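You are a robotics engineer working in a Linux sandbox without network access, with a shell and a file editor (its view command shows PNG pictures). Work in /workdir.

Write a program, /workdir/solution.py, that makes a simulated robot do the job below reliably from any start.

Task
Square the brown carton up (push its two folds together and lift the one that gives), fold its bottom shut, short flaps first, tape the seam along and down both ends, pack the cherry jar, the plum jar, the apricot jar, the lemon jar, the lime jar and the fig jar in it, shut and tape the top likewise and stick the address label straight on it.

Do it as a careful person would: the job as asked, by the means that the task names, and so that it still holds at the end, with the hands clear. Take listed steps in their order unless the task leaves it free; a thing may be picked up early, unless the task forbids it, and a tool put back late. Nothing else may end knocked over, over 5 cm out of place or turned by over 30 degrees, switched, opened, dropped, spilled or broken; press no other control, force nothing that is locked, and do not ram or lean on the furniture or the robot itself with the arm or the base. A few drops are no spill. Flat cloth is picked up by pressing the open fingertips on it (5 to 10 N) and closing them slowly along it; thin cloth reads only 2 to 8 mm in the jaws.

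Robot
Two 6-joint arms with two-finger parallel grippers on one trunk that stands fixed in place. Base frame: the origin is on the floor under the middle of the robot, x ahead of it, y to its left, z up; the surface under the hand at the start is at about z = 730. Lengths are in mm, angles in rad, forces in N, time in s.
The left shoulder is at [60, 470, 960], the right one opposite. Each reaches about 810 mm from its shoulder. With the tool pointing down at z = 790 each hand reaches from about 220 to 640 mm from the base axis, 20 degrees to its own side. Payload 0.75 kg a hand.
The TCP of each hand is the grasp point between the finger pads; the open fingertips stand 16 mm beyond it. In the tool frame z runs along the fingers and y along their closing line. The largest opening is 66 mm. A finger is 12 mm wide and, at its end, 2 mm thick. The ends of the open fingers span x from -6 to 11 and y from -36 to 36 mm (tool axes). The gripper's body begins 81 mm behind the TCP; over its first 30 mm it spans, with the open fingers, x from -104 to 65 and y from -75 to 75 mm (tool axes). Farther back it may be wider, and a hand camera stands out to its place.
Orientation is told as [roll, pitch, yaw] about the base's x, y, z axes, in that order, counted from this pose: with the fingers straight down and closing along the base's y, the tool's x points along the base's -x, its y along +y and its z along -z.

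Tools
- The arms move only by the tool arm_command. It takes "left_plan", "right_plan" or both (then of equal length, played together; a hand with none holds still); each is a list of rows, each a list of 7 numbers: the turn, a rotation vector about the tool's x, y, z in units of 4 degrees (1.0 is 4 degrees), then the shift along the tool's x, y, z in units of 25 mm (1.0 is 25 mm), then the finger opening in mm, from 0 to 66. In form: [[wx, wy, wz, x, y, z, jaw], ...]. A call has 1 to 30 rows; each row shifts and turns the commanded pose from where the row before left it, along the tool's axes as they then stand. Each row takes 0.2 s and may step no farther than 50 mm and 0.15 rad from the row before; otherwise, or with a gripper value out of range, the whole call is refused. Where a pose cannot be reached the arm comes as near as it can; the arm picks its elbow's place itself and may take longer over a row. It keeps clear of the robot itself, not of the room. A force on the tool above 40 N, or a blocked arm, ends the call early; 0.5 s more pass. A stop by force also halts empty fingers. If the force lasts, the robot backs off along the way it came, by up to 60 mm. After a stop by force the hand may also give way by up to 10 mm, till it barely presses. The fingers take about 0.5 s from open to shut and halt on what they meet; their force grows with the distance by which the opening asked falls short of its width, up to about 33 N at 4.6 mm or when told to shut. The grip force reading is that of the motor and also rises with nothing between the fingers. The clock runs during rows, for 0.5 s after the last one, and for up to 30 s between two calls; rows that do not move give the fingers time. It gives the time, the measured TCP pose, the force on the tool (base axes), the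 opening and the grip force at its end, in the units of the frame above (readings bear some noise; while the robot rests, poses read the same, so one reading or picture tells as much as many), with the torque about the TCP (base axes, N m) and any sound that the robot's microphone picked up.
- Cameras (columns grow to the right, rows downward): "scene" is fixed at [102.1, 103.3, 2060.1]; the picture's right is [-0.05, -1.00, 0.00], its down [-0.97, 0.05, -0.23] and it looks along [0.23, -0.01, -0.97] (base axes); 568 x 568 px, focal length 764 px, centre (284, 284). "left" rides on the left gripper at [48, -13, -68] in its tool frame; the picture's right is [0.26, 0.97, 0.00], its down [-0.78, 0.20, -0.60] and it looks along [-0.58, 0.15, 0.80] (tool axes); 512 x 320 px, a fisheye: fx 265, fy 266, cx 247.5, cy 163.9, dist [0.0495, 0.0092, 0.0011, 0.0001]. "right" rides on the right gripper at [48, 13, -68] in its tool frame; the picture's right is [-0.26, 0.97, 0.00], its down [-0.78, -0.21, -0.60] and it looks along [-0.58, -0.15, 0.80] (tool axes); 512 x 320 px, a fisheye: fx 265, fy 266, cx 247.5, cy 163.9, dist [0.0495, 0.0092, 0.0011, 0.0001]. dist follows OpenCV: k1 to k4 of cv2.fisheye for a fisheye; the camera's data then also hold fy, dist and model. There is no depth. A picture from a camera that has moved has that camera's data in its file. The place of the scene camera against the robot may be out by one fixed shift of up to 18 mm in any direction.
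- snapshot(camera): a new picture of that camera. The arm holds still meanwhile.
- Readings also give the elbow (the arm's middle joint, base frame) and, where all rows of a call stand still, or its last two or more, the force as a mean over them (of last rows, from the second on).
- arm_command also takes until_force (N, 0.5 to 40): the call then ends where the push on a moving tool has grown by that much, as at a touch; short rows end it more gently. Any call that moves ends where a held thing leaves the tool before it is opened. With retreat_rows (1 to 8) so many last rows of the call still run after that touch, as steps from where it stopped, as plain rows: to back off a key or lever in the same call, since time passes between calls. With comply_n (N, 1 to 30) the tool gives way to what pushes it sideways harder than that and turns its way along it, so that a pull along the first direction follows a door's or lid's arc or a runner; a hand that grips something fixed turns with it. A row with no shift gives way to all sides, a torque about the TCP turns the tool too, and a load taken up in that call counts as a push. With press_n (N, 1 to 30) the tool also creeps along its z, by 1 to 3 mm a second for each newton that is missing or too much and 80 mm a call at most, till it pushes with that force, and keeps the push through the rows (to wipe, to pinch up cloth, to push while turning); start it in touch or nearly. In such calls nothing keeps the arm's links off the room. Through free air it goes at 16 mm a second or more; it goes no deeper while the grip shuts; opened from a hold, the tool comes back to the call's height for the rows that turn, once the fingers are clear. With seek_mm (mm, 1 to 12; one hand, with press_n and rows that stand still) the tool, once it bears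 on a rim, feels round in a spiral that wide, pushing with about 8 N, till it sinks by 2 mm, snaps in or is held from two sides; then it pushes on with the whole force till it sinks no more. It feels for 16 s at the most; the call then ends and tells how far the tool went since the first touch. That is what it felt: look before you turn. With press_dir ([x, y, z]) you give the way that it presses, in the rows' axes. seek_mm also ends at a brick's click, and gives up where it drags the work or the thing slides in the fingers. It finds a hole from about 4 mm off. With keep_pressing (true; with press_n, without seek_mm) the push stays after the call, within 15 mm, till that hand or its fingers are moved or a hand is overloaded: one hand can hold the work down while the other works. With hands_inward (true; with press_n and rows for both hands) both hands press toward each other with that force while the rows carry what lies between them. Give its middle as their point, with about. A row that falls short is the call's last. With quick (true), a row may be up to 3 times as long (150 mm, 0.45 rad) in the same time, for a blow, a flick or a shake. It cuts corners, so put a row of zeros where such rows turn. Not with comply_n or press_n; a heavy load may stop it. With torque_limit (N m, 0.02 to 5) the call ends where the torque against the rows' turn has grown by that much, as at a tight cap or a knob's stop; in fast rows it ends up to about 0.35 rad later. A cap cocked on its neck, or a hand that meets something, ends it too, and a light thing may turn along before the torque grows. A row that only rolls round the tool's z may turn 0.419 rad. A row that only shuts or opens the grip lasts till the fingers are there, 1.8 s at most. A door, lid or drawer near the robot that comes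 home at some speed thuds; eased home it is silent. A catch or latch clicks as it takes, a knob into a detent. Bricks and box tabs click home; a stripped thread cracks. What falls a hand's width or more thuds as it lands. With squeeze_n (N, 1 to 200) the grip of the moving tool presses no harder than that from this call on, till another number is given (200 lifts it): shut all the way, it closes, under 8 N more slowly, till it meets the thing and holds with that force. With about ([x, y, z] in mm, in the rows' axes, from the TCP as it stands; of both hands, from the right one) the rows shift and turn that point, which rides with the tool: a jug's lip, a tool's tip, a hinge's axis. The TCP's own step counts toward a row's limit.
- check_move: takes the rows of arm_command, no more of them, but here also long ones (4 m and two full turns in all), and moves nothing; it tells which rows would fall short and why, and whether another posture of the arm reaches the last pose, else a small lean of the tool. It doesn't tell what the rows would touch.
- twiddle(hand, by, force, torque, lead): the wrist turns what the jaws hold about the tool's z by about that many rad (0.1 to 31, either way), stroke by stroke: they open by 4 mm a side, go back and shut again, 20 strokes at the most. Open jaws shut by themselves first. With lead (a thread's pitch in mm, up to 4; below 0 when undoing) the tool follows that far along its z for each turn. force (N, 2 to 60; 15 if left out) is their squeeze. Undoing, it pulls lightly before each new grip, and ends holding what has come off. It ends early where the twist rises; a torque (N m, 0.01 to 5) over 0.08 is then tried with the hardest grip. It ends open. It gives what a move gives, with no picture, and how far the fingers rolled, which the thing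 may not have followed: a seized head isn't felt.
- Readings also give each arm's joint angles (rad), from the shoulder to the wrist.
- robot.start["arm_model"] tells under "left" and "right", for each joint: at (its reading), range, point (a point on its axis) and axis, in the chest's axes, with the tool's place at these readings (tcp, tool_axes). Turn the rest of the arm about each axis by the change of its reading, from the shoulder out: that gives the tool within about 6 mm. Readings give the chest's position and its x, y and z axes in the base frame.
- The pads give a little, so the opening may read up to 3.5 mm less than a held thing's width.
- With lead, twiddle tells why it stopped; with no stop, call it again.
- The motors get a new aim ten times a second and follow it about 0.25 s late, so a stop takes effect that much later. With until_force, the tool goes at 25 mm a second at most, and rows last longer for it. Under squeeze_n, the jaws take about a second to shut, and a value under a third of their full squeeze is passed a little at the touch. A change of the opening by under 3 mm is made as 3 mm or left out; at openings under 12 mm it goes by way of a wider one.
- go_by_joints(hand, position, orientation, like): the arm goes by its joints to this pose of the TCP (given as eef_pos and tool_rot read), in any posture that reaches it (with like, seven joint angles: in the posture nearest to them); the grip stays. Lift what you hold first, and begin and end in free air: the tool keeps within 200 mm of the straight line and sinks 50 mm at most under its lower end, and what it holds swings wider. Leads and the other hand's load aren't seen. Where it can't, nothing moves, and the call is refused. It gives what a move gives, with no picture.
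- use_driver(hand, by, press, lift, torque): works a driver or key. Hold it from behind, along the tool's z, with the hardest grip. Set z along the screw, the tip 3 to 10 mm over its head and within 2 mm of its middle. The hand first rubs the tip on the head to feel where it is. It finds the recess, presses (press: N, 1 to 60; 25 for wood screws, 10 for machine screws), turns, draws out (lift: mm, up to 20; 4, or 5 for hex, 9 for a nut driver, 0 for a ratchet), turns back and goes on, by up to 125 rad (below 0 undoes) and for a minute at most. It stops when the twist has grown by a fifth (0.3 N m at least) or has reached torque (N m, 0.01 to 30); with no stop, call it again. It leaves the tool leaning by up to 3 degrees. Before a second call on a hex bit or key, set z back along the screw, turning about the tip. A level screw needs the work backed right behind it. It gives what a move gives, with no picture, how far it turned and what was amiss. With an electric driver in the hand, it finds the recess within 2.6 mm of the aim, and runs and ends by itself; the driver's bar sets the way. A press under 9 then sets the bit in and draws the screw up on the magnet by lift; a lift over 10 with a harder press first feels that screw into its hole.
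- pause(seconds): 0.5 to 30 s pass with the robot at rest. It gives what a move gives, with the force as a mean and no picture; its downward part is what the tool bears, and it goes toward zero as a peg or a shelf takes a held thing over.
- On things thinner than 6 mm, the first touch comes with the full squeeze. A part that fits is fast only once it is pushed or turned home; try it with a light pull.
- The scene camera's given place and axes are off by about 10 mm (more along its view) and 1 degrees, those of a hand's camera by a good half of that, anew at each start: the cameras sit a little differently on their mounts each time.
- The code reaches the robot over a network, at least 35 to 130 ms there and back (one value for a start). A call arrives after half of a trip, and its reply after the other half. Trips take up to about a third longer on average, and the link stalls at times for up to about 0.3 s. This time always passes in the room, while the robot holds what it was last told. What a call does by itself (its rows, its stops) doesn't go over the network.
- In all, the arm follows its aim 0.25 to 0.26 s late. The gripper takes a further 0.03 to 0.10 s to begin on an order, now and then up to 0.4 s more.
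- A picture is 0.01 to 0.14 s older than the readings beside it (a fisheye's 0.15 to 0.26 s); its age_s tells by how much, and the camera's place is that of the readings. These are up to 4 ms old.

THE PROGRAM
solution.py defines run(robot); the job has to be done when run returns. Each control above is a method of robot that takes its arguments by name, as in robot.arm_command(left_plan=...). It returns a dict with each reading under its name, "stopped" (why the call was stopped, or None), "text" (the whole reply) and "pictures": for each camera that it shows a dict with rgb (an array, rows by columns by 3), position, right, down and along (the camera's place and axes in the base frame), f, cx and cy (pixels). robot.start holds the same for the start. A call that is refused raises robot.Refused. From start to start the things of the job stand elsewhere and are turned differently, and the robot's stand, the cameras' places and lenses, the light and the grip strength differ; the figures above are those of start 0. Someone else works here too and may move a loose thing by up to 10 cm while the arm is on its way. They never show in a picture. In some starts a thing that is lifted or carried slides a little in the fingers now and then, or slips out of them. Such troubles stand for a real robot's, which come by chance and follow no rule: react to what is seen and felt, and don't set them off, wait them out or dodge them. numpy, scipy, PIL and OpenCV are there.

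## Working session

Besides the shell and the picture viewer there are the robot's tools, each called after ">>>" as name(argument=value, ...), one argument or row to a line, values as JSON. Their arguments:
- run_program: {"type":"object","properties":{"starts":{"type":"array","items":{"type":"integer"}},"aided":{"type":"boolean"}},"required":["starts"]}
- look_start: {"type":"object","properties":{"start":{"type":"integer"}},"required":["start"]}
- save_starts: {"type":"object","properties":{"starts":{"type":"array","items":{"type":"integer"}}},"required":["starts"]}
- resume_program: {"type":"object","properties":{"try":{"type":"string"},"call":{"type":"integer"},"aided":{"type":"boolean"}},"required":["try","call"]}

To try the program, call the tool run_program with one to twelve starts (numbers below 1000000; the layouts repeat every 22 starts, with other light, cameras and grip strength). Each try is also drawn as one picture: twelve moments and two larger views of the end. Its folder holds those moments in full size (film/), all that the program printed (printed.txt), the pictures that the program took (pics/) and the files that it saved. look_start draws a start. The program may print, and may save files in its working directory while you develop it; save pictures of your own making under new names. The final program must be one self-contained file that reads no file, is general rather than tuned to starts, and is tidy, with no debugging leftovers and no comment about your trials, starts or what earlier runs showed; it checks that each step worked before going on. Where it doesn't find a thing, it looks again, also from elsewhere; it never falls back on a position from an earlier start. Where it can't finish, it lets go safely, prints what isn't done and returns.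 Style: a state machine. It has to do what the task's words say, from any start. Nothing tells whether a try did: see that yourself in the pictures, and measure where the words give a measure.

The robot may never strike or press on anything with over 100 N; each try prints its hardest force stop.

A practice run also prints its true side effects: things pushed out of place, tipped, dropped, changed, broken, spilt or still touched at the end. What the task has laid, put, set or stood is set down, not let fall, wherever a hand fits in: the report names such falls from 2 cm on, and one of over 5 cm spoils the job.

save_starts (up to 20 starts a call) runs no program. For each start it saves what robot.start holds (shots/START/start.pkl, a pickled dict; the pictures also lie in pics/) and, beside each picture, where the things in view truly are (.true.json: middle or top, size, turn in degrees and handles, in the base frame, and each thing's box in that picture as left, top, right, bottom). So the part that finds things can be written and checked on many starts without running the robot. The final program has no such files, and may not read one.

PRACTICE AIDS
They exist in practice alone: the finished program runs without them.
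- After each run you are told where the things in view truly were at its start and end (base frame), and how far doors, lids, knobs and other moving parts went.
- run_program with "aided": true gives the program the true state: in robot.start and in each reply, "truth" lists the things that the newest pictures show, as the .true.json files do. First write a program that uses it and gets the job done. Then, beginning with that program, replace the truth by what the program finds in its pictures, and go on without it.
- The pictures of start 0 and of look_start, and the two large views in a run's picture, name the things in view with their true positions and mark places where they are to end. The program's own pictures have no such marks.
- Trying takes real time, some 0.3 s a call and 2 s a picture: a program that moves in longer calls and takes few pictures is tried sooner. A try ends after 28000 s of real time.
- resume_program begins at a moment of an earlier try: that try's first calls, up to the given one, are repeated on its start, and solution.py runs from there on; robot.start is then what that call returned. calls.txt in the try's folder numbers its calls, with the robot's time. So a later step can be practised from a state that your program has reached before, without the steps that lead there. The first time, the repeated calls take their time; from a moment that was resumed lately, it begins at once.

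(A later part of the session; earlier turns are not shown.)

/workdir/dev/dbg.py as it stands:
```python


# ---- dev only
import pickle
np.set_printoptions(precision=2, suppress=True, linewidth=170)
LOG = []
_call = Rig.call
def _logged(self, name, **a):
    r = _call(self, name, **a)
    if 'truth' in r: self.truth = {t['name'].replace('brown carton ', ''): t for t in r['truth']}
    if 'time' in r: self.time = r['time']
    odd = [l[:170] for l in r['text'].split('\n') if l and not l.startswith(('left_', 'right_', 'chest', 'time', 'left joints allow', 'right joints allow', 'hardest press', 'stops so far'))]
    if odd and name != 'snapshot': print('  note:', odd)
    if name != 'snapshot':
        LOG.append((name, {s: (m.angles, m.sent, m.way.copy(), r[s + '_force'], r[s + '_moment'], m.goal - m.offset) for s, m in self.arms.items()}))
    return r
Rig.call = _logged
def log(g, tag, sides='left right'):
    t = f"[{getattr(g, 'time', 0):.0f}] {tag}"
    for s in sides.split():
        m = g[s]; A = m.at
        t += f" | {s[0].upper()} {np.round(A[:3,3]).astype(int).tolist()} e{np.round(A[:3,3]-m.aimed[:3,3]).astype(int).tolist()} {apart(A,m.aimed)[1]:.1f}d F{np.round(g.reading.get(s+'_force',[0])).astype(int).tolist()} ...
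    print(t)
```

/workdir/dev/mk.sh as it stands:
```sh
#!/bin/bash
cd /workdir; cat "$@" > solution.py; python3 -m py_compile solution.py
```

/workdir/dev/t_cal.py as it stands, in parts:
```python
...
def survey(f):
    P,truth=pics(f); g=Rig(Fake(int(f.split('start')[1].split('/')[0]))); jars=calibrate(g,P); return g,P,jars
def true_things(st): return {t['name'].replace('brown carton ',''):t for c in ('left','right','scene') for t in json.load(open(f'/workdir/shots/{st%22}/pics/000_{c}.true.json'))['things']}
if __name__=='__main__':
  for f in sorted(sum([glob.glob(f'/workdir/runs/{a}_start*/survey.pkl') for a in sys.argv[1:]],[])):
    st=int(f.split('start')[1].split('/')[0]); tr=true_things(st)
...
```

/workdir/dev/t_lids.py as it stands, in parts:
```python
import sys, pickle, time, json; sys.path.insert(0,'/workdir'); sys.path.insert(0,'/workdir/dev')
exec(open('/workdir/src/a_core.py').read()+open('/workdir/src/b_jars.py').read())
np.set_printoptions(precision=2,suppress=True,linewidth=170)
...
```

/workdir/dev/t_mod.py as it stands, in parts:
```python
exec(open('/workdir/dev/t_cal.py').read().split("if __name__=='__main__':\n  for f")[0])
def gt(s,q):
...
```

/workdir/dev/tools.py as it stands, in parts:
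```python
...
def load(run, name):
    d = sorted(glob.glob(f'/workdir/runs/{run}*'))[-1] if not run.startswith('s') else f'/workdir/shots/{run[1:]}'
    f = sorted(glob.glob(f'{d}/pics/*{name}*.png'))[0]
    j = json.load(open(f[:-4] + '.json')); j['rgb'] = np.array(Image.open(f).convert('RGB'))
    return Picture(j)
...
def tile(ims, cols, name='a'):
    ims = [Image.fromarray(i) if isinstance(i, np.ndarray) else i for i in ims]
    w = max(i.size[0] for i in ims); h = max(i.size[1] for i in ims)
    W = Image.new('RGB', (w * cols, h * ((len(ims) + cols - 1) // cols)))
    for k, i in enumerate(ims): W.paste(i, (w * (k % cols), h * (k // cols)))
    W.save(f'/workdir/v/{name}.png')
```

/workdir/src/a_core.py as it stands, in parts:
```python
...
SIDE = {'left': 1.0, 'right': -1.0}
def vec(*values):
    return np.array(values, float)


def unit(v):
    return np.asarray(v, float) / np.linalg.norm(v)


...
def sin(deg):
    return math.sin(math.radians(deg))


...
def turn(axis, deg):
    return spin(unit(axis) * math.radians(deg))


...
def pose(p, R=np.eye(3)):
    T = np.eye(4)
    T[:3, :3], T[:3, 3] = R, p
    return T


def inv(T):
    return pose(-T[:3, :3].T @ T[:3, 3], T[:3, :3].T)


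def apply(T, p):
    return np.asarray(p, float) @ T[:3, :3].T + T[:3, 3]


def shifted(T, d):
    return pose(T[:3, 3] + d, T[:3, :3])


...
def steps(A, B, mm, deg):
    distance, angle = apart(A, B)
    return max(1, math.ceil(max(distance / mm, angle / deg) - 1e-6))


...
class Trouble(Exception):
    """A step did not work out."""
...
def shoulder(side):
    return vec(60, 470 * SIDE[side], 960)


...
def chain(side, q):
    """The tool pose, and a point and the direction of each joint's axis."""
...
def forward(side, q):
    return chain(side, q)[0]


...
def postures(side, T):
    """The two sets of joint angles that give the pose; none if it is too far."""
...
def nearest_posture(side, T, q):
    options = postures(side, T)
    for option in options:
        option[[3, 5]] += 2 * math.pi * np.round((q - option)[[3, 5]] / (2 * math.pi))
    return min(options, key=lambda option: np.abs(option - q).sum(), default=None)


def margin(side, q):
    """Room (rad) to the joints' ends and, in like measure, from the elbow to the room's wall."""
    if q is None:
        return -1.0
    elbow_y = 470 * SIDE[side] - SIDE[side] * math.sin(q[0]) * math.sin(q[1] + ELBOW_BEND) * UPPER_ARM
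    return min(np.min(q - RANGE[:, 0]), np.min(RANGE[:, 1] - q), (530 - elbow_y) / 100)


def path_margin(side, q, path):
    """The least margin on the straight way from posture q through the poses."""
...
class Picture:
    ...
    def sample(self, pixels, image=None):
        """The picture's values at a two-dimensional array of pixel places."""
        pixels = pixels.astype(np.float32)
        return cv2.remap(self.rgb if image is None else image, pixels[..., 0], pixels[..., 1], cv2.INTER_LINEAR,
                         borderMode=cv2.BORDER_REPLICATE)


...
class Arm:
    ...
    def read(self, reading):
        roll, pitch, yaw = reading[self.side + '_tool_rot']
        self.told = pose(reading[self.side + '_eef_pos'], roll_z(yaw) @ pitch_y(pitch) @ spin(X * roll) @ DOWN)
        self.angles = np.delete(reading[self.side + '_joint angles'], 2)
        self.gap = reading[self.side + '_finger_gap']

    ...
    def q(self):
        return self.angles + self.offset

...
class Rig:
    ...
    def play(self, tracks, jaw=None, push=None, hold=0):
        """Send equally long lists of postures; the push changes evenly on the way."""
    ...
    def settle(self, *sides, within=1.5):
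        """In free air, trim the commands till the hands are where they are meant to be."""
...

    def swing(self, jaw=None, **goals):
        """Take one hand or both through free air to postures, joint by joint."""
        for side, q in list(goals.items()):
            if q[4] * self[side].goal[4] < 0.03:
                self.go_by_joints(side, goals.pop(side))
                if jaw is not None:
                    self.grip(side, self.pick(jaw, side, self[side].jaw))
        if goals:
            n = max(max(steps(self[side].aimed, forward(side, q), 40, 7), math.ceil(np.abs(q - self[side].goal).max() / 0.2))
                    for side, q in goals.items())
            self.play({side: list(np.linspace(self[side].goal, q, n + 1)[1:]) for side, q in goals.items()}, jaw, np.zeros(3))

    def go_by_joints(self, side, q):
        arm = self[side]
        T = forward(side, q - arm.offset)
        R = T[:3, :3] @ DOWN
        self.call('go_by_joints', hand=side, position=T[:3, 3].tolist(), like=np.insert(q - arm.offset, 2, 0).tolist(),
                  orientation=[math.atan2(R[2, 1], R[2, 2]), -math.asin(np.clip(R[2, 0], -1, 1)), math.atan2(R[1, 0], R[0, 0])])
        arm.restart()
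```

```bash
cd /workdir
for e in 5 7 10 13 16 21 22 23; do echo "#### e$e"; cat dev/e$e.py; done
```

```text
#### e5
def run(robot):
    g = Rig(robot)
    def at(th, s, ll, lr, a=0, r=146, sq=0):
        t = math.radians(th); u = vec(0, -math.cos(t), math.sin(t))
        return (tip(vec(406, 358 - s - sq, 729) + a * u, turn(X, -ll) @ DOWN), tip(vec(406, 150 - s + sq, 729) + r * u, turn(X, lr) @ DOWN))
    L, R = at(0, 0, 10, 35, sq=-20)
    g.move(left=shifted(L, 70 * Z), right=shifted(R, 70 * Z), jaw=0)
    g.move(left=shifted(L, -3 * Z), right=shifted(R, -3 * Z), mm=20)
    g.snap('scene')
    for args in ((0, 0, 10, 35, 0, 146, 6), (12, 0, 10, 35, 0, 146, 9), (20, 0, 10, 35, 0, 146, 9), (35, 15, 12, 35, 0, 146, 5), (55, 60, 22, 40, 0, 142, 0), (75, 100, 33, 45, 0, 138, 0), (82, 100, 50, 45, 40, 138, -2), (100, 100, 65, 45, 55, 135, 0), (120, 100, 70, 45, 60, 135, 0)):
        L, R = at(*args)
        g.move(left=L, right=R, mm=8, rad=0.08, hold=1); g.log(f'{args[0]}')
    g.snap('scene')
    L, R = at(100, 100, 70, 45, 60, 135, -5)
    g.move(left=L, right=R, mm=8, rad=0.08, hold=1); g.log(f'back')
    g.move(left=shifted(L, 70 * Y), right=shifted(R, -90 * Y), mm=10, hold=2); g.log('released')
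    g.snap('scene')
    g.take(robot.pause(seconds=5)); g.log('later')
#### e7
def run(robot):
    g = Rig(robot); g.snap('scene'); blog(g, 'start')
    g.jaw = {'left': 0, 'right': 0}
    g.cmd['left'] = tip(vec(406, 258, 729) + 60 * vec(0, 0.5, 0.866), turn(X, -70) @ DOWN)
    def at(th, r=135, off=0):
        t = math.radians(th); return tip(vec(406, 50, 729) + r * vec(0, -math.cos(t), math.sin(t)), turn(X, 45) @ DOWN)
    g.cmd['right'] = at(120)
    L = g.cmd['left']
    g.move(left=[shifted(L, vec(0, 22, 10)), shifted(L, vec(0, 90, 110)), pose([400, 380, 1000])], mm=20); blog(g, 'left away')
    g.move(right=shifted(at(120), vec(0, 15, -17)), mm=8, hold=1); blog(g, 'r1', 'right')
    g.move(right=shifted(at(120), vec(0, 30, -35)), mm=8, hold=1); blog(g, 'r2', 'right')
    g.move(right=shifted(at(120), vec(0, 20, -5)), mm=8, hold=1); blog(g, 'r3', 'right')
    g.move(right=shifted(at(120), vec(0, -10, 30)), mm=8, hold=1); blog(g, 'r4', 'right')
    g.move(right=shifted(at(120), vec(0, -50, 70)), mm=8, hold=1); blog(g, 'r5', 'right')
    g.move(right=shifted(at(120), vec(0, -120, 120)), mm=20, hold=1); blog(g, 'r6', 'right')
    g.snap('scene'); g.take(robot.pause(seconds=5)); blog(g, 'later', 'right')
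#### e10
def flap_hold(C, az=24, roll=1, u=20, w=-110, pitch=8):
    R = C[:3, :3]; a = math.radians(az)
    z = turn(R[:, 0], pitch) @ R @ vec(-math.sin(a), 0, math.cos(a))
    return pose(apply(C, vec(u, 74.5, w)), aim(z, roll * turn(R[:, 0], pitch) @ R[:, 1]))
def stand_path(C0, c1, u1, **kw):
    u = C0[:3, 0]; c0 = C0[:3, 3]; P = []
    for t in np.linspace(0, 1, 13)[1:]:
        a = t * math.pi / 2
        c = c0 + (c1 - c0) * t * t; c[2] = TABLE + 76 * math.cos(a) + 131 * math.sin(a) + 25 * min(1, 3 * t)
        uu = unit(u + (u1 - u) * t * t)
        P.append(flap_hold(pose(c, turn(uu, 90 * t) @ np.column_stack([uu, Z, np.cross(uu, Z)])), pitch=19 - 14 * t, **kw))
    return P
def run(robot):
    g = Rig(robot); g.snap('scene'); blog(g, 'start')
    C = g.C; u = unit(C[:3, 0] * [1, 1, 0]); C0 = pose(C[:3, 3], np.column_stack([u, Z, np.cross(u, Z)]))
    g.move(right=pose([300, -250, 1000]))
    T = shifted(flap_hold(C0, pitch=19), 5 * Z); B = shifted(T, -40 * T[:3, 2] - 6 * Z)
    g.grip('left', 45)
    g.joints('left', shifted(B, 90 * Z), like=ik('left', shifted(B, 90 * Z)))
    g.move(left=B, mm=20, hold=1); blog(g, 'before', 'left'); g.snap('left')
    g.move(left=T, mm=15, hold=1); blog(g, 'in', 'left')
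    g.move(left=T, jaw=0, hold=4); blog(g, 'pinched', 'left'); g.snap('scene')
    P = stand_path(C0, vec(360, 130, 861), turn(Z, -30) @ Y)
    for a in (0, 4, 8):
        g.move(left=P[a:a + 4], mm=15, rad=0.07, hold=1); blog(g, 'turn', 'left')
    g.move(left=shifted(P[-1], -28 * Z), mm=8, hold=1); blog(g, 'down', 'left')
    g.move(left=g.cmd['left'], jaw=45, hold=3); blog(g, 'open', 'left'); g.snap('scene')
    g.move(left=shifted(g.cmd['left'], 70 * Z), mm=15); blog(g, 'up', 'left')
    g.move(left=pose([300, 330, 1060])); g.snap('scene'); blog(g, 'away', 'left')
#### e13
def wall_normal(g, s):
    t = math.radians(g.th); C = g.C
    return s * unit(C[:3, :3] @ vec(math.sin(t), math.cos(t), 0) * [1, 1, 0])
def prefold(g, s, ang, side='left'):
    C = g.C; n = wall_normal(g, s); H = apply(C, vec(105 * s, 0, -52)); ax = np.cross(n, Z)
    y = n if n[1] > 0 else -n
    T = pose(H + 60 * Z, aim(-Z, y))
    P = [about(H, ax, a) @ T for a in np.linspace(0, ang, 5)]
    g.jaw[side] = 40
    goto(g, side, [shifted(T, 70 * Z)] + P)
    g.move(**{side: shifted(T, -6 * Z)}, mm=20, hold=1); g.move(**{side: T}, jaw=0, hold=3); blog(g, 'pinched', side)
    for p in P[1:]: g.move(**{side: p}, mm=10, rad=0.06); blog(g, 'rot', side); print('      M', g.r[side + '_moment'])
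    g.snap('scene')
    g.move(**{side: P[3]}, mm=10, rad=0.06)
    g.move(**{side: P[3]}, jaw=40, hold=2); g.move(**{side: shifted(P[3], -70 * P[3][:3, 2])}, mm=20); blog(g, 'let go', side)
    g.move(**{side: shifted(T, 90 * Z)}); g.snap('scene'); box_true(g)
def run(robot):
    g = Rig(robot); g.snap('scene'); blog(g, 'start')
    prefold(g, 1, 45); prefold(g, -1, 45)
    F = up_frame(g.C); a = F[:3, 0]
    g.jaw = {'left': 0, 'right': 0}
    def at(s, ang): return flap_tip(F, SIDE[s] * a, 105, -4, ang)
    for s in SIDE:
        goto(g, s, [shifted(at(s, -10), 70 * Z), at(s, -10), at(s, 45), at(s, 125)])
    cur = -10
    g.move(left=at('left', cur), right=at('right', cur), mm=20)
    for ang in (45, 70, 90, 30, 110, 130, 20):
        A = np.linspace(cur, ang, 5)[1:]; cur = ang
        g.move(left=[at('left', x) for x in A], right=[at('right', x) for x in A], mm=10, hold=1); blog(g, f'{ang}')
        if ang in (90, 130): g.snap('scene')
    g.move(left=shifted(at('left', -10), 70 * Z), right=shifted(at('right', -10), 70 * Z)); g.snap('scene'); blog(g, 'up')
#### e16
def run(robot):
    g = Rig(robot); g.snap('scene'); blog(g, 'start')
    F = up_frame(g.C); a = F[:3, 0]
    g.jaw = {'left': 0, 'right': 0}
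    for s in SIDE: g.joints(s, shifted(g.at(s), 10 * Z), g.q(s))
    def at(s, ang, lean=45): return flap_tip(F, SIDE[s] * a, 106, -4, ang, 55, lean)
    g.move(left=at('left', 40), right=at('right', 40), mm=20); blog(g, 'over')
    for ang, lean, wait in ((90, 42, 0), (120, 36, 0), (120, 36, 6), (40, 45, 0), (120, 36, 0), (140, 33, 0), (155, 30, 0), (155, 30, 6), (100, 40, 0), (40, 45, 0), (40, 45, 6)):
        if wait: g.take(robot.pause(seconds=wait))
        else: g.move(left=[at('left', 95, 40)] * int(ang == 120 and g.cmd['left'][2, 3] > 950) + [at('left', ang, lean)], right=[at('right', 95, 40)] * int(ang == 120 and g.cmd['left'][2, 3] > 950) + [at('right', ang, lean)], mm=10, hold=1)
        blog(g, f'{ang} {wait}')
        if g.r.get('stopped'): break
    g.move(left=shifted(at('left', -10), 70 * Z), right=shifted(at('right', -10), 70 * Z)); g.snap('scene'); blog(g, 'up'); g.done()
#### e21
def run(robot):
    g = Rig(robot); g.snap('scene'); blog(g, 'start')
    F = up_frame(g.C); a = F[:3, 0]; b = F[:3, 1]
    g.jaw = {'left': 40, 'right': 40}
    g.move(right=shifted(g.cmd['right'], vec(0, -200, 0)))
    def hold(F): return pose(apply(F, vec(0, 76, 62)), turn(Z, 6) @ aim(-Z, F[:3, 1]))
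    F1 = pose([360, 78, 917], turn(Z, 40))
    goto(g, 'left', [shifted(hold(F), 70 * Z), hold(F), hold(F1)])
    g.move(left=hold(F), mm=20, hold=1); g.grip('left', 0, hold=3); blog(g, 'pinched', 'left')
    g.move(left=shifted(hold(F1), 3 * Z), mm=15, rad=0.06, hold=1); g.grip('left', 40, hold=2)
    g.move(left=shifted(hold(F1), 70 * Z)); g.snap('scene'); blog(g, 'moved', 'left')
    F = up_frame(g.C); g.jaw['left'] = 0; a = F[:3, 0]; b = F[:3, 1]
    def S(ang, l=35): return edge_tip(F, a, 106, -4, ang, 55, leaning(-a, l), side=10)
    T = pose(apply(F, vec(-88, -77, 55)), aim(leaning(a, 65), -b))
    def A(ang): return about(apply(F, vec(0, -76, 0)), -a, ang) @ T
    def B(ang): return edge_tip(F, b, 78, 2, ang, 55, leaning(-b, 45), side=-20)
    back = lambda T, d: shifted(T, -d * T[:3, 2])
    goto(g, 'right', [back(T, 60), T, A(35), A(70)])
    g.move(right=T, mm=15, hold=1); g.grip('right', 0, hold=3); blog(g, 'A pinched'); g.snap('right')
    goto(g, 'left', [shifted(S(60), 60 * Z), S(60), S(100)])
    g.move(left=[S(60, 40), S(100)], mm=15, hold=1); blog(g, 'short held')
    for ang in (15, 30, 45, 55):
        g.move(right=A(ang), mm=8, rad=0.06, hold=1); blog(g, f'A{ang}'); print(g.r['right_moment'])
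    g.snap('scene')
    g.move(left=[shifted(S(85, 45), 25 * a + 20 * Z), shifted(S(85, 45), 30 * a + 30 * b + 110 * Z)], mm=15); blog(g, 'out')
    g.move(right=A(72), mm=8, rad=0.06, hold=1); blog(g, 'A72')
    goto(g, 'left', [shifted(B(-22), 60 * Z), B(-22), B(100)])
    g.move(left=B(-22), mm=20); blog(g, 'B')
    for ang in (20, 55, 90):
        g.move(left=[B(ang - 18), B(ang)], mm=10, hold=1); blog(g, f'B{ang}')
    g.move(left=shifted(B(90), -15 * Z), mm=10, hold=2); blog(g, 'B down'); g.snap('scene')
    g.move(right=A(55), mm=10, rad=0.08); g.grip('right', 25, hold=2); g.move(right=back(A(55), 60), mm=15); blog(g, 'A free'); g.snap('scene')
    g.done()
#### e22
def run(robot):
    g = Rig(robot); g.snap('scene'); blog(g, 'start')
    g.jaw = {'left': 0, 'right': 0}
    F0 = pose([360, 79, 917], turn(Z, 40))
    F = up_frame(g.C); a = F[:3, 0]; b = F[:3, 1]
    back = lambda T, d: shifted(T, -d * T[:3, 2])
    def side(F, s, ang): return about(apply(F, vec(0, s * 76, 0)), s * F[:3, 0], ang) @ pose(apply(F, vec(-92, s * 77, 58)), aim(leaning(F[:3, 0], 65), -F[:3, 1]))
    for s in SIDE: g.sent[s] = g.at(s)
    g.sent['right'] = about(apply(F0, vec(0, -76, 0)), -F0[:3, 0], 73) @ pose(apply(F0, vec(-88, -77, 55)), aim(leaning(F0[:3, 0], 65), -F0[:3, 1]))
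    g.joints('left', shifted(g.at('left'), 10 * Z), g.q('left'))
    P = lambda h: tip(apply(F, vec(60, -28, h)), aim(leaning(-a - 0.3 * b, 15), a))
    goto(g, 'left', [P(100), P(0)])
    g.move(left=P(16), mm=15, hold=1); blog(g, 'on A')
    g.grip('right', 14, hold=2); g.move(right=back(g.cmd['right'], 60), mm=12); blog(g, 'A free')
    g.move(left=P(-22), mm=10, hold=1); blog(g, 'pinned'); g.snap('scene')
    F = up_frame(g.C); F = shifted(F, 15 * F[:3, 1])
    g.jaw['right'] = 45
    T = side(F, 1, 0)
    g.move(right=back(side(F, -1, 0), 70))
    goto(g, 'right', [back(T, 60), T, side(F, 1, 40), side(F, 1, 80)])
    g.move(right=T, mm=15, hold=1); g.snap('right'); g.grip('right', 0, hold=3); blog(g, 'B pinched')
    for ang in (25, 50, 70, 80, 60):
        g.move(right=side(F, 1, ang), mm=8, rad=0.06, hold=1); blog(g, f'B{ang}'); print(g.r['right_moment'])
    g.grip('right', 25, hold=2); g.move(right=back(g.cmd['right'], 60), mm=12); blog(g, 'B free'); g.snap('scene')
    g.done()
#### e23
def run(robot):
    g = Rig(robot); g.snap('scene'); blog(g, 'start')
    g.jaw = {'left': 0, 'right': 66}
    for s in SIDE: g.joints(s, shifted(g.at(s), 5 * Z), g.q(s))
    F = up_frame(g.C); a = F[:3, 0]; b = F[:3, 1]
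    Hd = lambda h: tip(apply(F, vec(-50, 4, h)), turn(a, -4) @ aim(leaning(a, 40), -b))
    g.move(right=Hd(80)); g.move(right=Hd(-15), mm=12, hold=1); blog(g, 'r2')
    g.move(right=Hd(90), mm=12); blog(g, 'right off'); g.move(right=shifted(Hd(90), vec(-30, -230, 0)))
    R = turn(Z, 2) @ DOWN; p = vec(358, 491, 750)
    g.jaw['left'] = 50
    goto(g, 'left', [pose(p + 150 * Z, R), pose(p, R)]); g.snap('left'); print(g.truth.get('red tape gun'))
    g.move(left=pose(p, R), mm=25, hold=1); g.grip('left', 0, hold=4); gunlog(g, 'grip')
    g.move(left=pose(p + 150 * Z, R), mm=15, hold=2); g.snap('left'); gunlog(g, 'up')
    G = pose(apply(F, vec(-80, 0, 110)), gun_up(70, a))
    g.move(left=[pose(p + vec(0, -150, 330), R), G @ inv(g.H)], mm=25, hold=2); g.snap('scene'); blog(g, 'over'); g.snap('left'); gunlog(g, 'over');  print(g.q('left'))
    g.done()
```

```bash
cd /workdir; python3 - <<'E'
import sys; sys.argv=['']
exec(open('/workdir/dev/t_cal.py').read().split("if __name__=='__main__':\n  for f")[0])
import matplotlib
E
python3 - <<'E'
import sys; sys.argv=['']
exec(open('/workdir/dev/t_cal.py').read().split("if __name__=='__main__':\n  for f")[0])
from tools import tile, load
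ims=[]
for st in range(22):
    tr=true_things(st); p=load('s%d'%st,'scene'); 
    xs,ys=np.meshgrid(np.arange(800,150,-2.4),np.arange(620,-400,-2.4),indexing='ij'); im=p.sample(np.stack([xs,ys,np.full(xs.shape,735.)],-1)).copy()
    im=np.clip(im*(200/np.percentile(im,90)),0,255).astype(np.uint8); px=lambda q:(int((620-q[1])/2.4),int((800-q[0])/2.4))
    for k,t in tr.items():
        if 'jar' in k: cv2.circle(im,px(t['centre']),10,(255,0,255),1)
        if 'gun' in k: cv2.line(im,px(t['centre']),px(t['handles'][0]),(0,255,255),2)
    cv2.circle(im,px((340,80)),54,(0,255,0),1); cv2.putText(im,str(st),(5,20),0,.7,(255,255,0),2); ims.append(im)
tile(ims,4)
E
```

```text
Traceback (most recent call last):
  File "<stdin>", line 3, in <module>
ModuleNotFoundError: No module named 'matplotlib'
```

View /workdir/v/a.png

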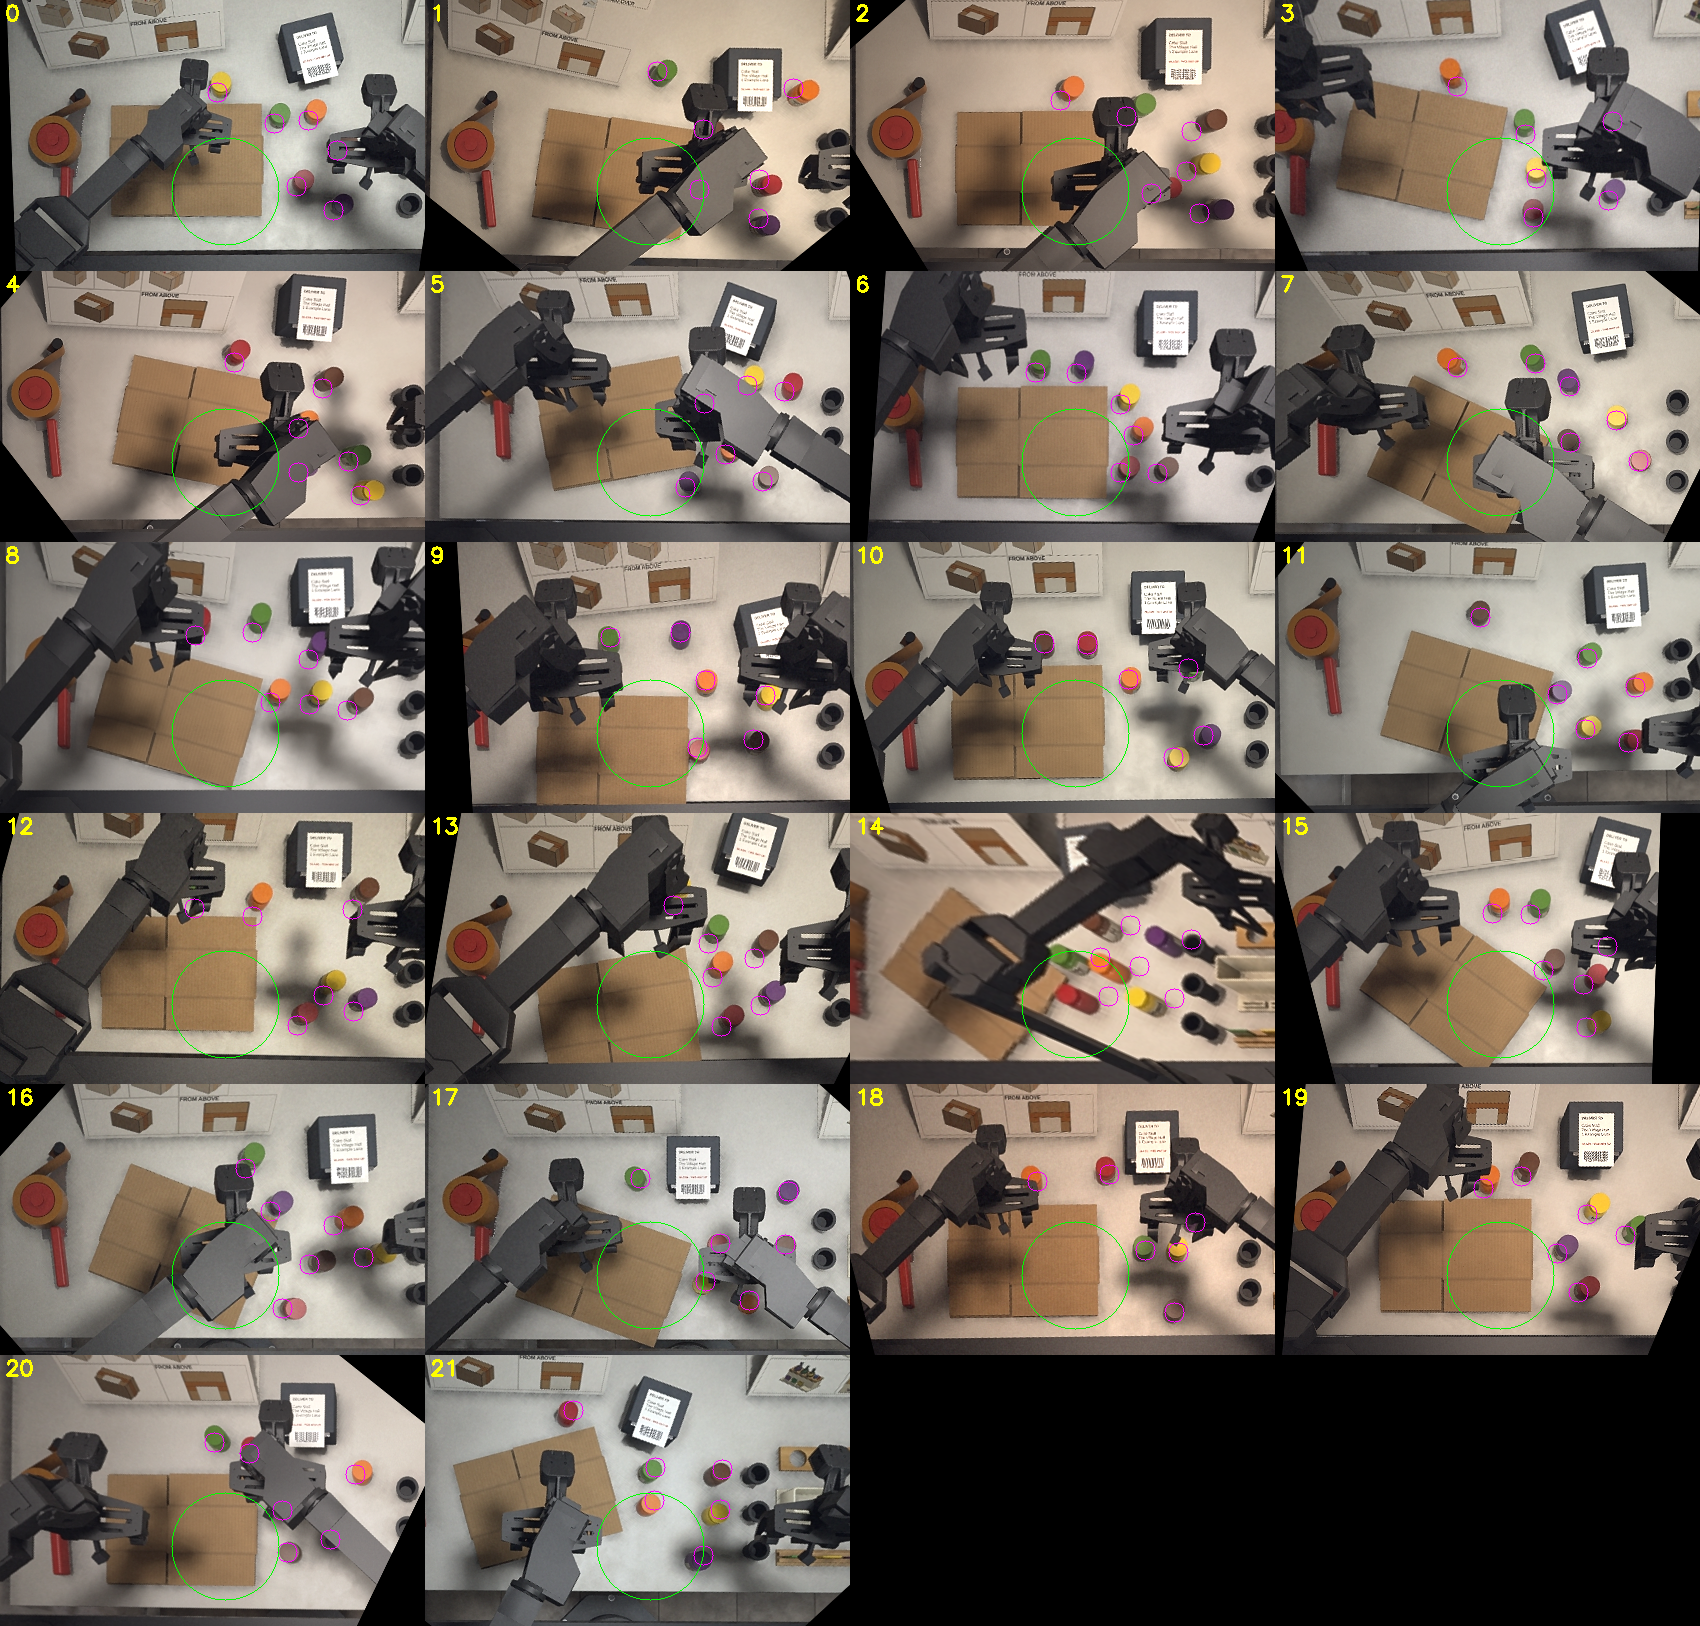

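```bash
cd /workdir; cat > src/c_travel.py <<'E'


# ---------------------------------------------------------------- travel through free air

PARK = vec(0.55, -0.35, 1.93, 0, 1.56, 0)
# Balls that cover a hand: x, y, z in tool axes, and the radius.
HAND_BALLS = np.array([[2, -34, 8, 9], [2, 34, 8, 9], [-6, -42, -35, 20], [-6, 42, -35, 20], [-8, -58, -92, 22], [-8, 58, -92, 22],
                       [-8, 0, -105, 36], [47, 0, -84, 22], [-80, 0, -100, 30], [0, 0, -155, 45], [0, 0, -205, 45]], float)


class Block:
    """A box-shaped obstacle: its pose and its half sizes."""

    def __init__(self, T, half):
        self.into, self.half = inv(T), np.asarray(half, float)

    def distance(self, points):
        out = np.abs(apply(self.into, points)) - self.half
        return np.linalg.norm(np.maximum(out, 0), axis=-1) + np.minimum(out.max(-1), 0)


ROOM = [Block(pose([500, 0, 640]), [900, 900, 140]),  # the table and the low things on it
        Block(pose([0, 0, 740]), [172, 900, 98]),  # the robot's stand
        Block(pose([790, 350, 800], turn(Y, 35)), [70, 330, 250])]  # the leaflet


def arm_balls(side, q, load=()):
    T, joints, _ = chain(side, q)
    balls = np.vstack([HAND_BALLS, *load])
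    forearm = np.linspace(joints[2], joints[3], 4, endpoint=False)
    return np.vstack([apply(T, balls[:, :3]), forearm]), np.append(balls[:, 3], [42] * 4)


def other(side):
    return 'right' if side == 'left' else 'left'


class Traveller(Rig):
    """A rig that finds its own way between the places where it works."""

    def __init__(self, robot):
        super().__init__(robot)
        self.blocks, self.loads = {}, {side: () for side in SIDE}

    def clearance(self, side, q, beside=None):
        points, radii = arm_balls(side, q, self.loads[side])
        room = min(np.min(block.distance(points) - radii) for block in [*ROOM, *self.blocks.values()])
        theirs, sizes = arm_balls(other(side), self[other(side)].goal if beside is None else beside, self.loads[other(side)])
        return min(room, np.min(np.linalg.norm(points[:, None] - theirs, axis=-1) - radii[:, None] - sizes))

    def entry(self, side, paths):
        """Of equally good paths, the one that the arm follows best, and the posture in which to begin it."""
        options = []
        for path in paths:
            for q in postures(side, path[0]):
                room = path_margin(side, q, path[1:])
                if room > 0.08:
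                    flipped = q[4] < 0.15
                    options.append((min(room, 0.35) * 8 - np.abs(q - PARK)[3:].sum() / 3 - 2 * flipped, q, path))
        if not options:
            raise Trouble(f'the {side} hand has no way to work at {np.round(paths[0][0][:3, 3])}')
        return max(options, key=lambda option: option[0])[1:]

    def raised(self, side, q, height):
        """Postures that have the tool of posture q higher up."""
        T = forward(side, q)
        options = [nearest_posture(side, shifted(T, (max(height - T[2, 3], 0)) * Z + toward), q)
                   for toward in (0 * Z, 70 * unit((shoulder(side) - T[:3, 3]) * (1, 1, 0)))]
        return [option for option in options if margin(side, option) > 0.08 and option[4] * q[4] > 0][:1]

    def route(self, side, q):
        start = self[side].goal
        routes = [[q]]
        for height in (940, 1040, 1120):
            up, down = self.raised(side, start, height), self.raised(side, q, height)
            routes += [down + [q], up + [q], up + down + [q], up + [PARK] + down + [q]]
        floor = min(20, self.clearance(side, start) - 2, self.clearance(side, q) - 2)

        def cost(stops):
            legs = list(zip([start] + stops, stops))
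            room = min(self.clearance(side, p) - 60 * (a[4] * b[4] < 0.03) * math.sin(math.pi * i / 10)
                       for a, b in legs for i, p in enumerate(np.linspace(a, b, 11)))
            return max(floor - room, 0) + sum(np.max(np.abs(b - a) * (2, 2, 2, 1, 1, 1)) + 0.1 for a, b in legs)

        return min(routes, key=cost)

    def travel(self, jaw=None, **goals):
        """Bring one hand or both to postures, keeping clear of the room and of each other."""
        routes = {side: self.route(side, q) for side, q in goals.items()}
        tracks = {side: self.track(side, stops) for side, stops in routes.items()}
        if len(goals) == 2 and all(track is not None for track in tracks.values()):
            n = max(map(len, tracks.values()))
            tracks = {side: track + track[-1:] * (n - len(track)) for side, track in tracks.items()}
            apiece = min(self.clearance(side, q, PARK) for side in tracks for q in tracks[side])
            if min(self.clearance('left', a, b) for a, b in zip(tracks['left'], tracks['right'])) > min(15, apiece - 1):
                return self.play(tracks, jaw, np.zeros(3))
        for side, q in goals.items():
            stops = self.route(side, q)
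            track = self.track(side, stops)
            if track is not None:
                self.play({side: track}, jaw, np.zeros(3))
                continue
            for stop in stops:
                if stop[4] * self[side].goal[4] < 0.03:
                    self.go_by_joints(side, stop)
                self.play({side: self.track(side, [stop]) or [stop]}, jaw, np.zeros(3))

    def track(self, side, stops):
        """The postures, row by row, through the stops; None if the wrist would have to pass through straight."""
        track = [self[side].goal]
        for q in stops:
            if q[4] * track[-1][4] < 0.03:
                return None
            n = max(steps(forward(side, track[-1]), forward(side, q), 42, 7.5), math.ceil(np.abs(q - track[-1]).max() / 0.2))
            track += list(np.linspace(track[-1], q, n + 1)[1:])
        return track[1:]

    def begin(self, jaw=None, **choices):
        """Travel to the first pose of the best of each hand's paths. Gives the paths that were chosen."""
        chosen = {side: self.entry(side, paths) for side, paths in choices.items()}
        self.travel(jaw, **{side: q for side, (q, _) in chosen.items()})
        self.settle(*chosen)
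        return [path for _, path in chosen.values()]

    def park(self, *sides):
        sides = [side for side in sides or SIDE if np.abs(self[side].goal - PARK).max() > 0.05]
        if sides:
            self.travel(**{side: PARK for side in sides})


def either_roll(path):
    """A path, and the same with the fingers changing places."""
    return [list(path), [T @ pose(0 * Z, turn(Z, 180)) for T in path]]
E
python3 - <<'E'
s=open('/workdir/src/a_core.py').read()
a=s.index("    def swing(self"); b=s.index("    def go_by_joints")
s=s[:a]+s[b:]
open('/workdir/src/a_core.py','w').write(s)
import sys; sys.path.insert(0,'/workdir/dev')
E
python3 - <<'E'
import sys; sys.argv=['']
exec(open('/workdir/dev/t_cal.py').read().split("if __name__=='__main__':\n  for f")[0])
for st in range(22):
    tr=true_things(st); t=tr.get('red tape gun'); l=tr['address label']; c=tr.get('inside')
    print(st,None if t is None else (t['centre'],t['yaw'],t['handles'][0]),l['centre'][:2],l['yaw'],c and (c['top'][:2],c['yaw']+90))
print(sorted({k for st in range(22) for k in true_things(st)}))
# leaflet geometry from a calibrated survey
g,P,jars=survey('/workdir/runs/041_start2/survey.pkl')
from tools import tile
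tile([cv2.resize(P[i].rgb,None,fx=1.5,fy=1.5) for i in (0,10,1,7)],2)
E
```

```text
0 None [624.0, -114.0] -76.0 ([357.0, 255.0], 0.0)
1 None [583.0, -122.0] -90.0 ([354.0, 252.0], -8.0)
2 None [610.0, -110.0] -90.0 ([330.0, 270.0], 0.0)
3 None [626.0, -113.0] -71.0 ([398.0, 341.0], -13.0)
4 None [647.0, -99.0] -96.0 ([388.0, 233.0], -12.0)
5 None [622.0, -117.0] -110.0 ([364.0, 241.0], 10.0)
6 None [610.0, -110.0] -90.0 ([330.0, 270.0], 0.0)
7 None [629.0, -173.0] -81.0 ([338.0, 264.0], -25.0)
8 None [602.0, -122.0] -88.0 ([346.0, 296.0], -16.0)
9 None [549.0, -195.0] -78.0 ([269.0, 248.0], -2.0)
10 None [610.0, -110.0] -90.0 ([330.0, 270.0], 0.0)
11 None [625.0, -188.0] -87.0 ([385.0, 246.0], -17.0)
12 None [610.0, -110.0] -90.0 ([330.0, 270.0], 0.0)
13 None [634.0, -125.0] -107.0 ([240.0, 233.0], 8.0)
14 None [640.0, -84.0] -81.0 ([431.0, 351.0], -38.0)
15 None [623.0, -150.0] -105.0 ([373.0, 298.0], -36.0)
16 None [580.0, -158.0] -87.0 ([384.0, 273.0], -22.0)
17 None [571.0, -32.0] -90.0 ([340.0, 272.0], -20.0)
18 None [610.0, -110.0] -90.0 ([330.0, 270.0], 0.0)
19 None [610.0, -110.0] -90.0 ([330.0, 270.0], 0.0)
20 None [610.0, -110.0] -90.0 ([330.0, 270.0], 0.0)
21 None [639.0, 68.0] -109.0 ([401.0, 392.0], 16.0)
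['address label', 'apricot jar', 'back bottom flap', 'back top flap', 'back wall', 'basil name plate', 'cherry jar', 'chives seedling', 'dipstick', 'dipstick block', 'fig jar', 'front bottom flap', 'front top flap', 'growing cup', 'inside', 'label feeder', 'left bottom flap', 'left top flap', 'left wall', 'lemon jar', 'lime jar', 'planter trough', 'plum jar', 'right bottom flap', 'right top flap', 'right wall']
```

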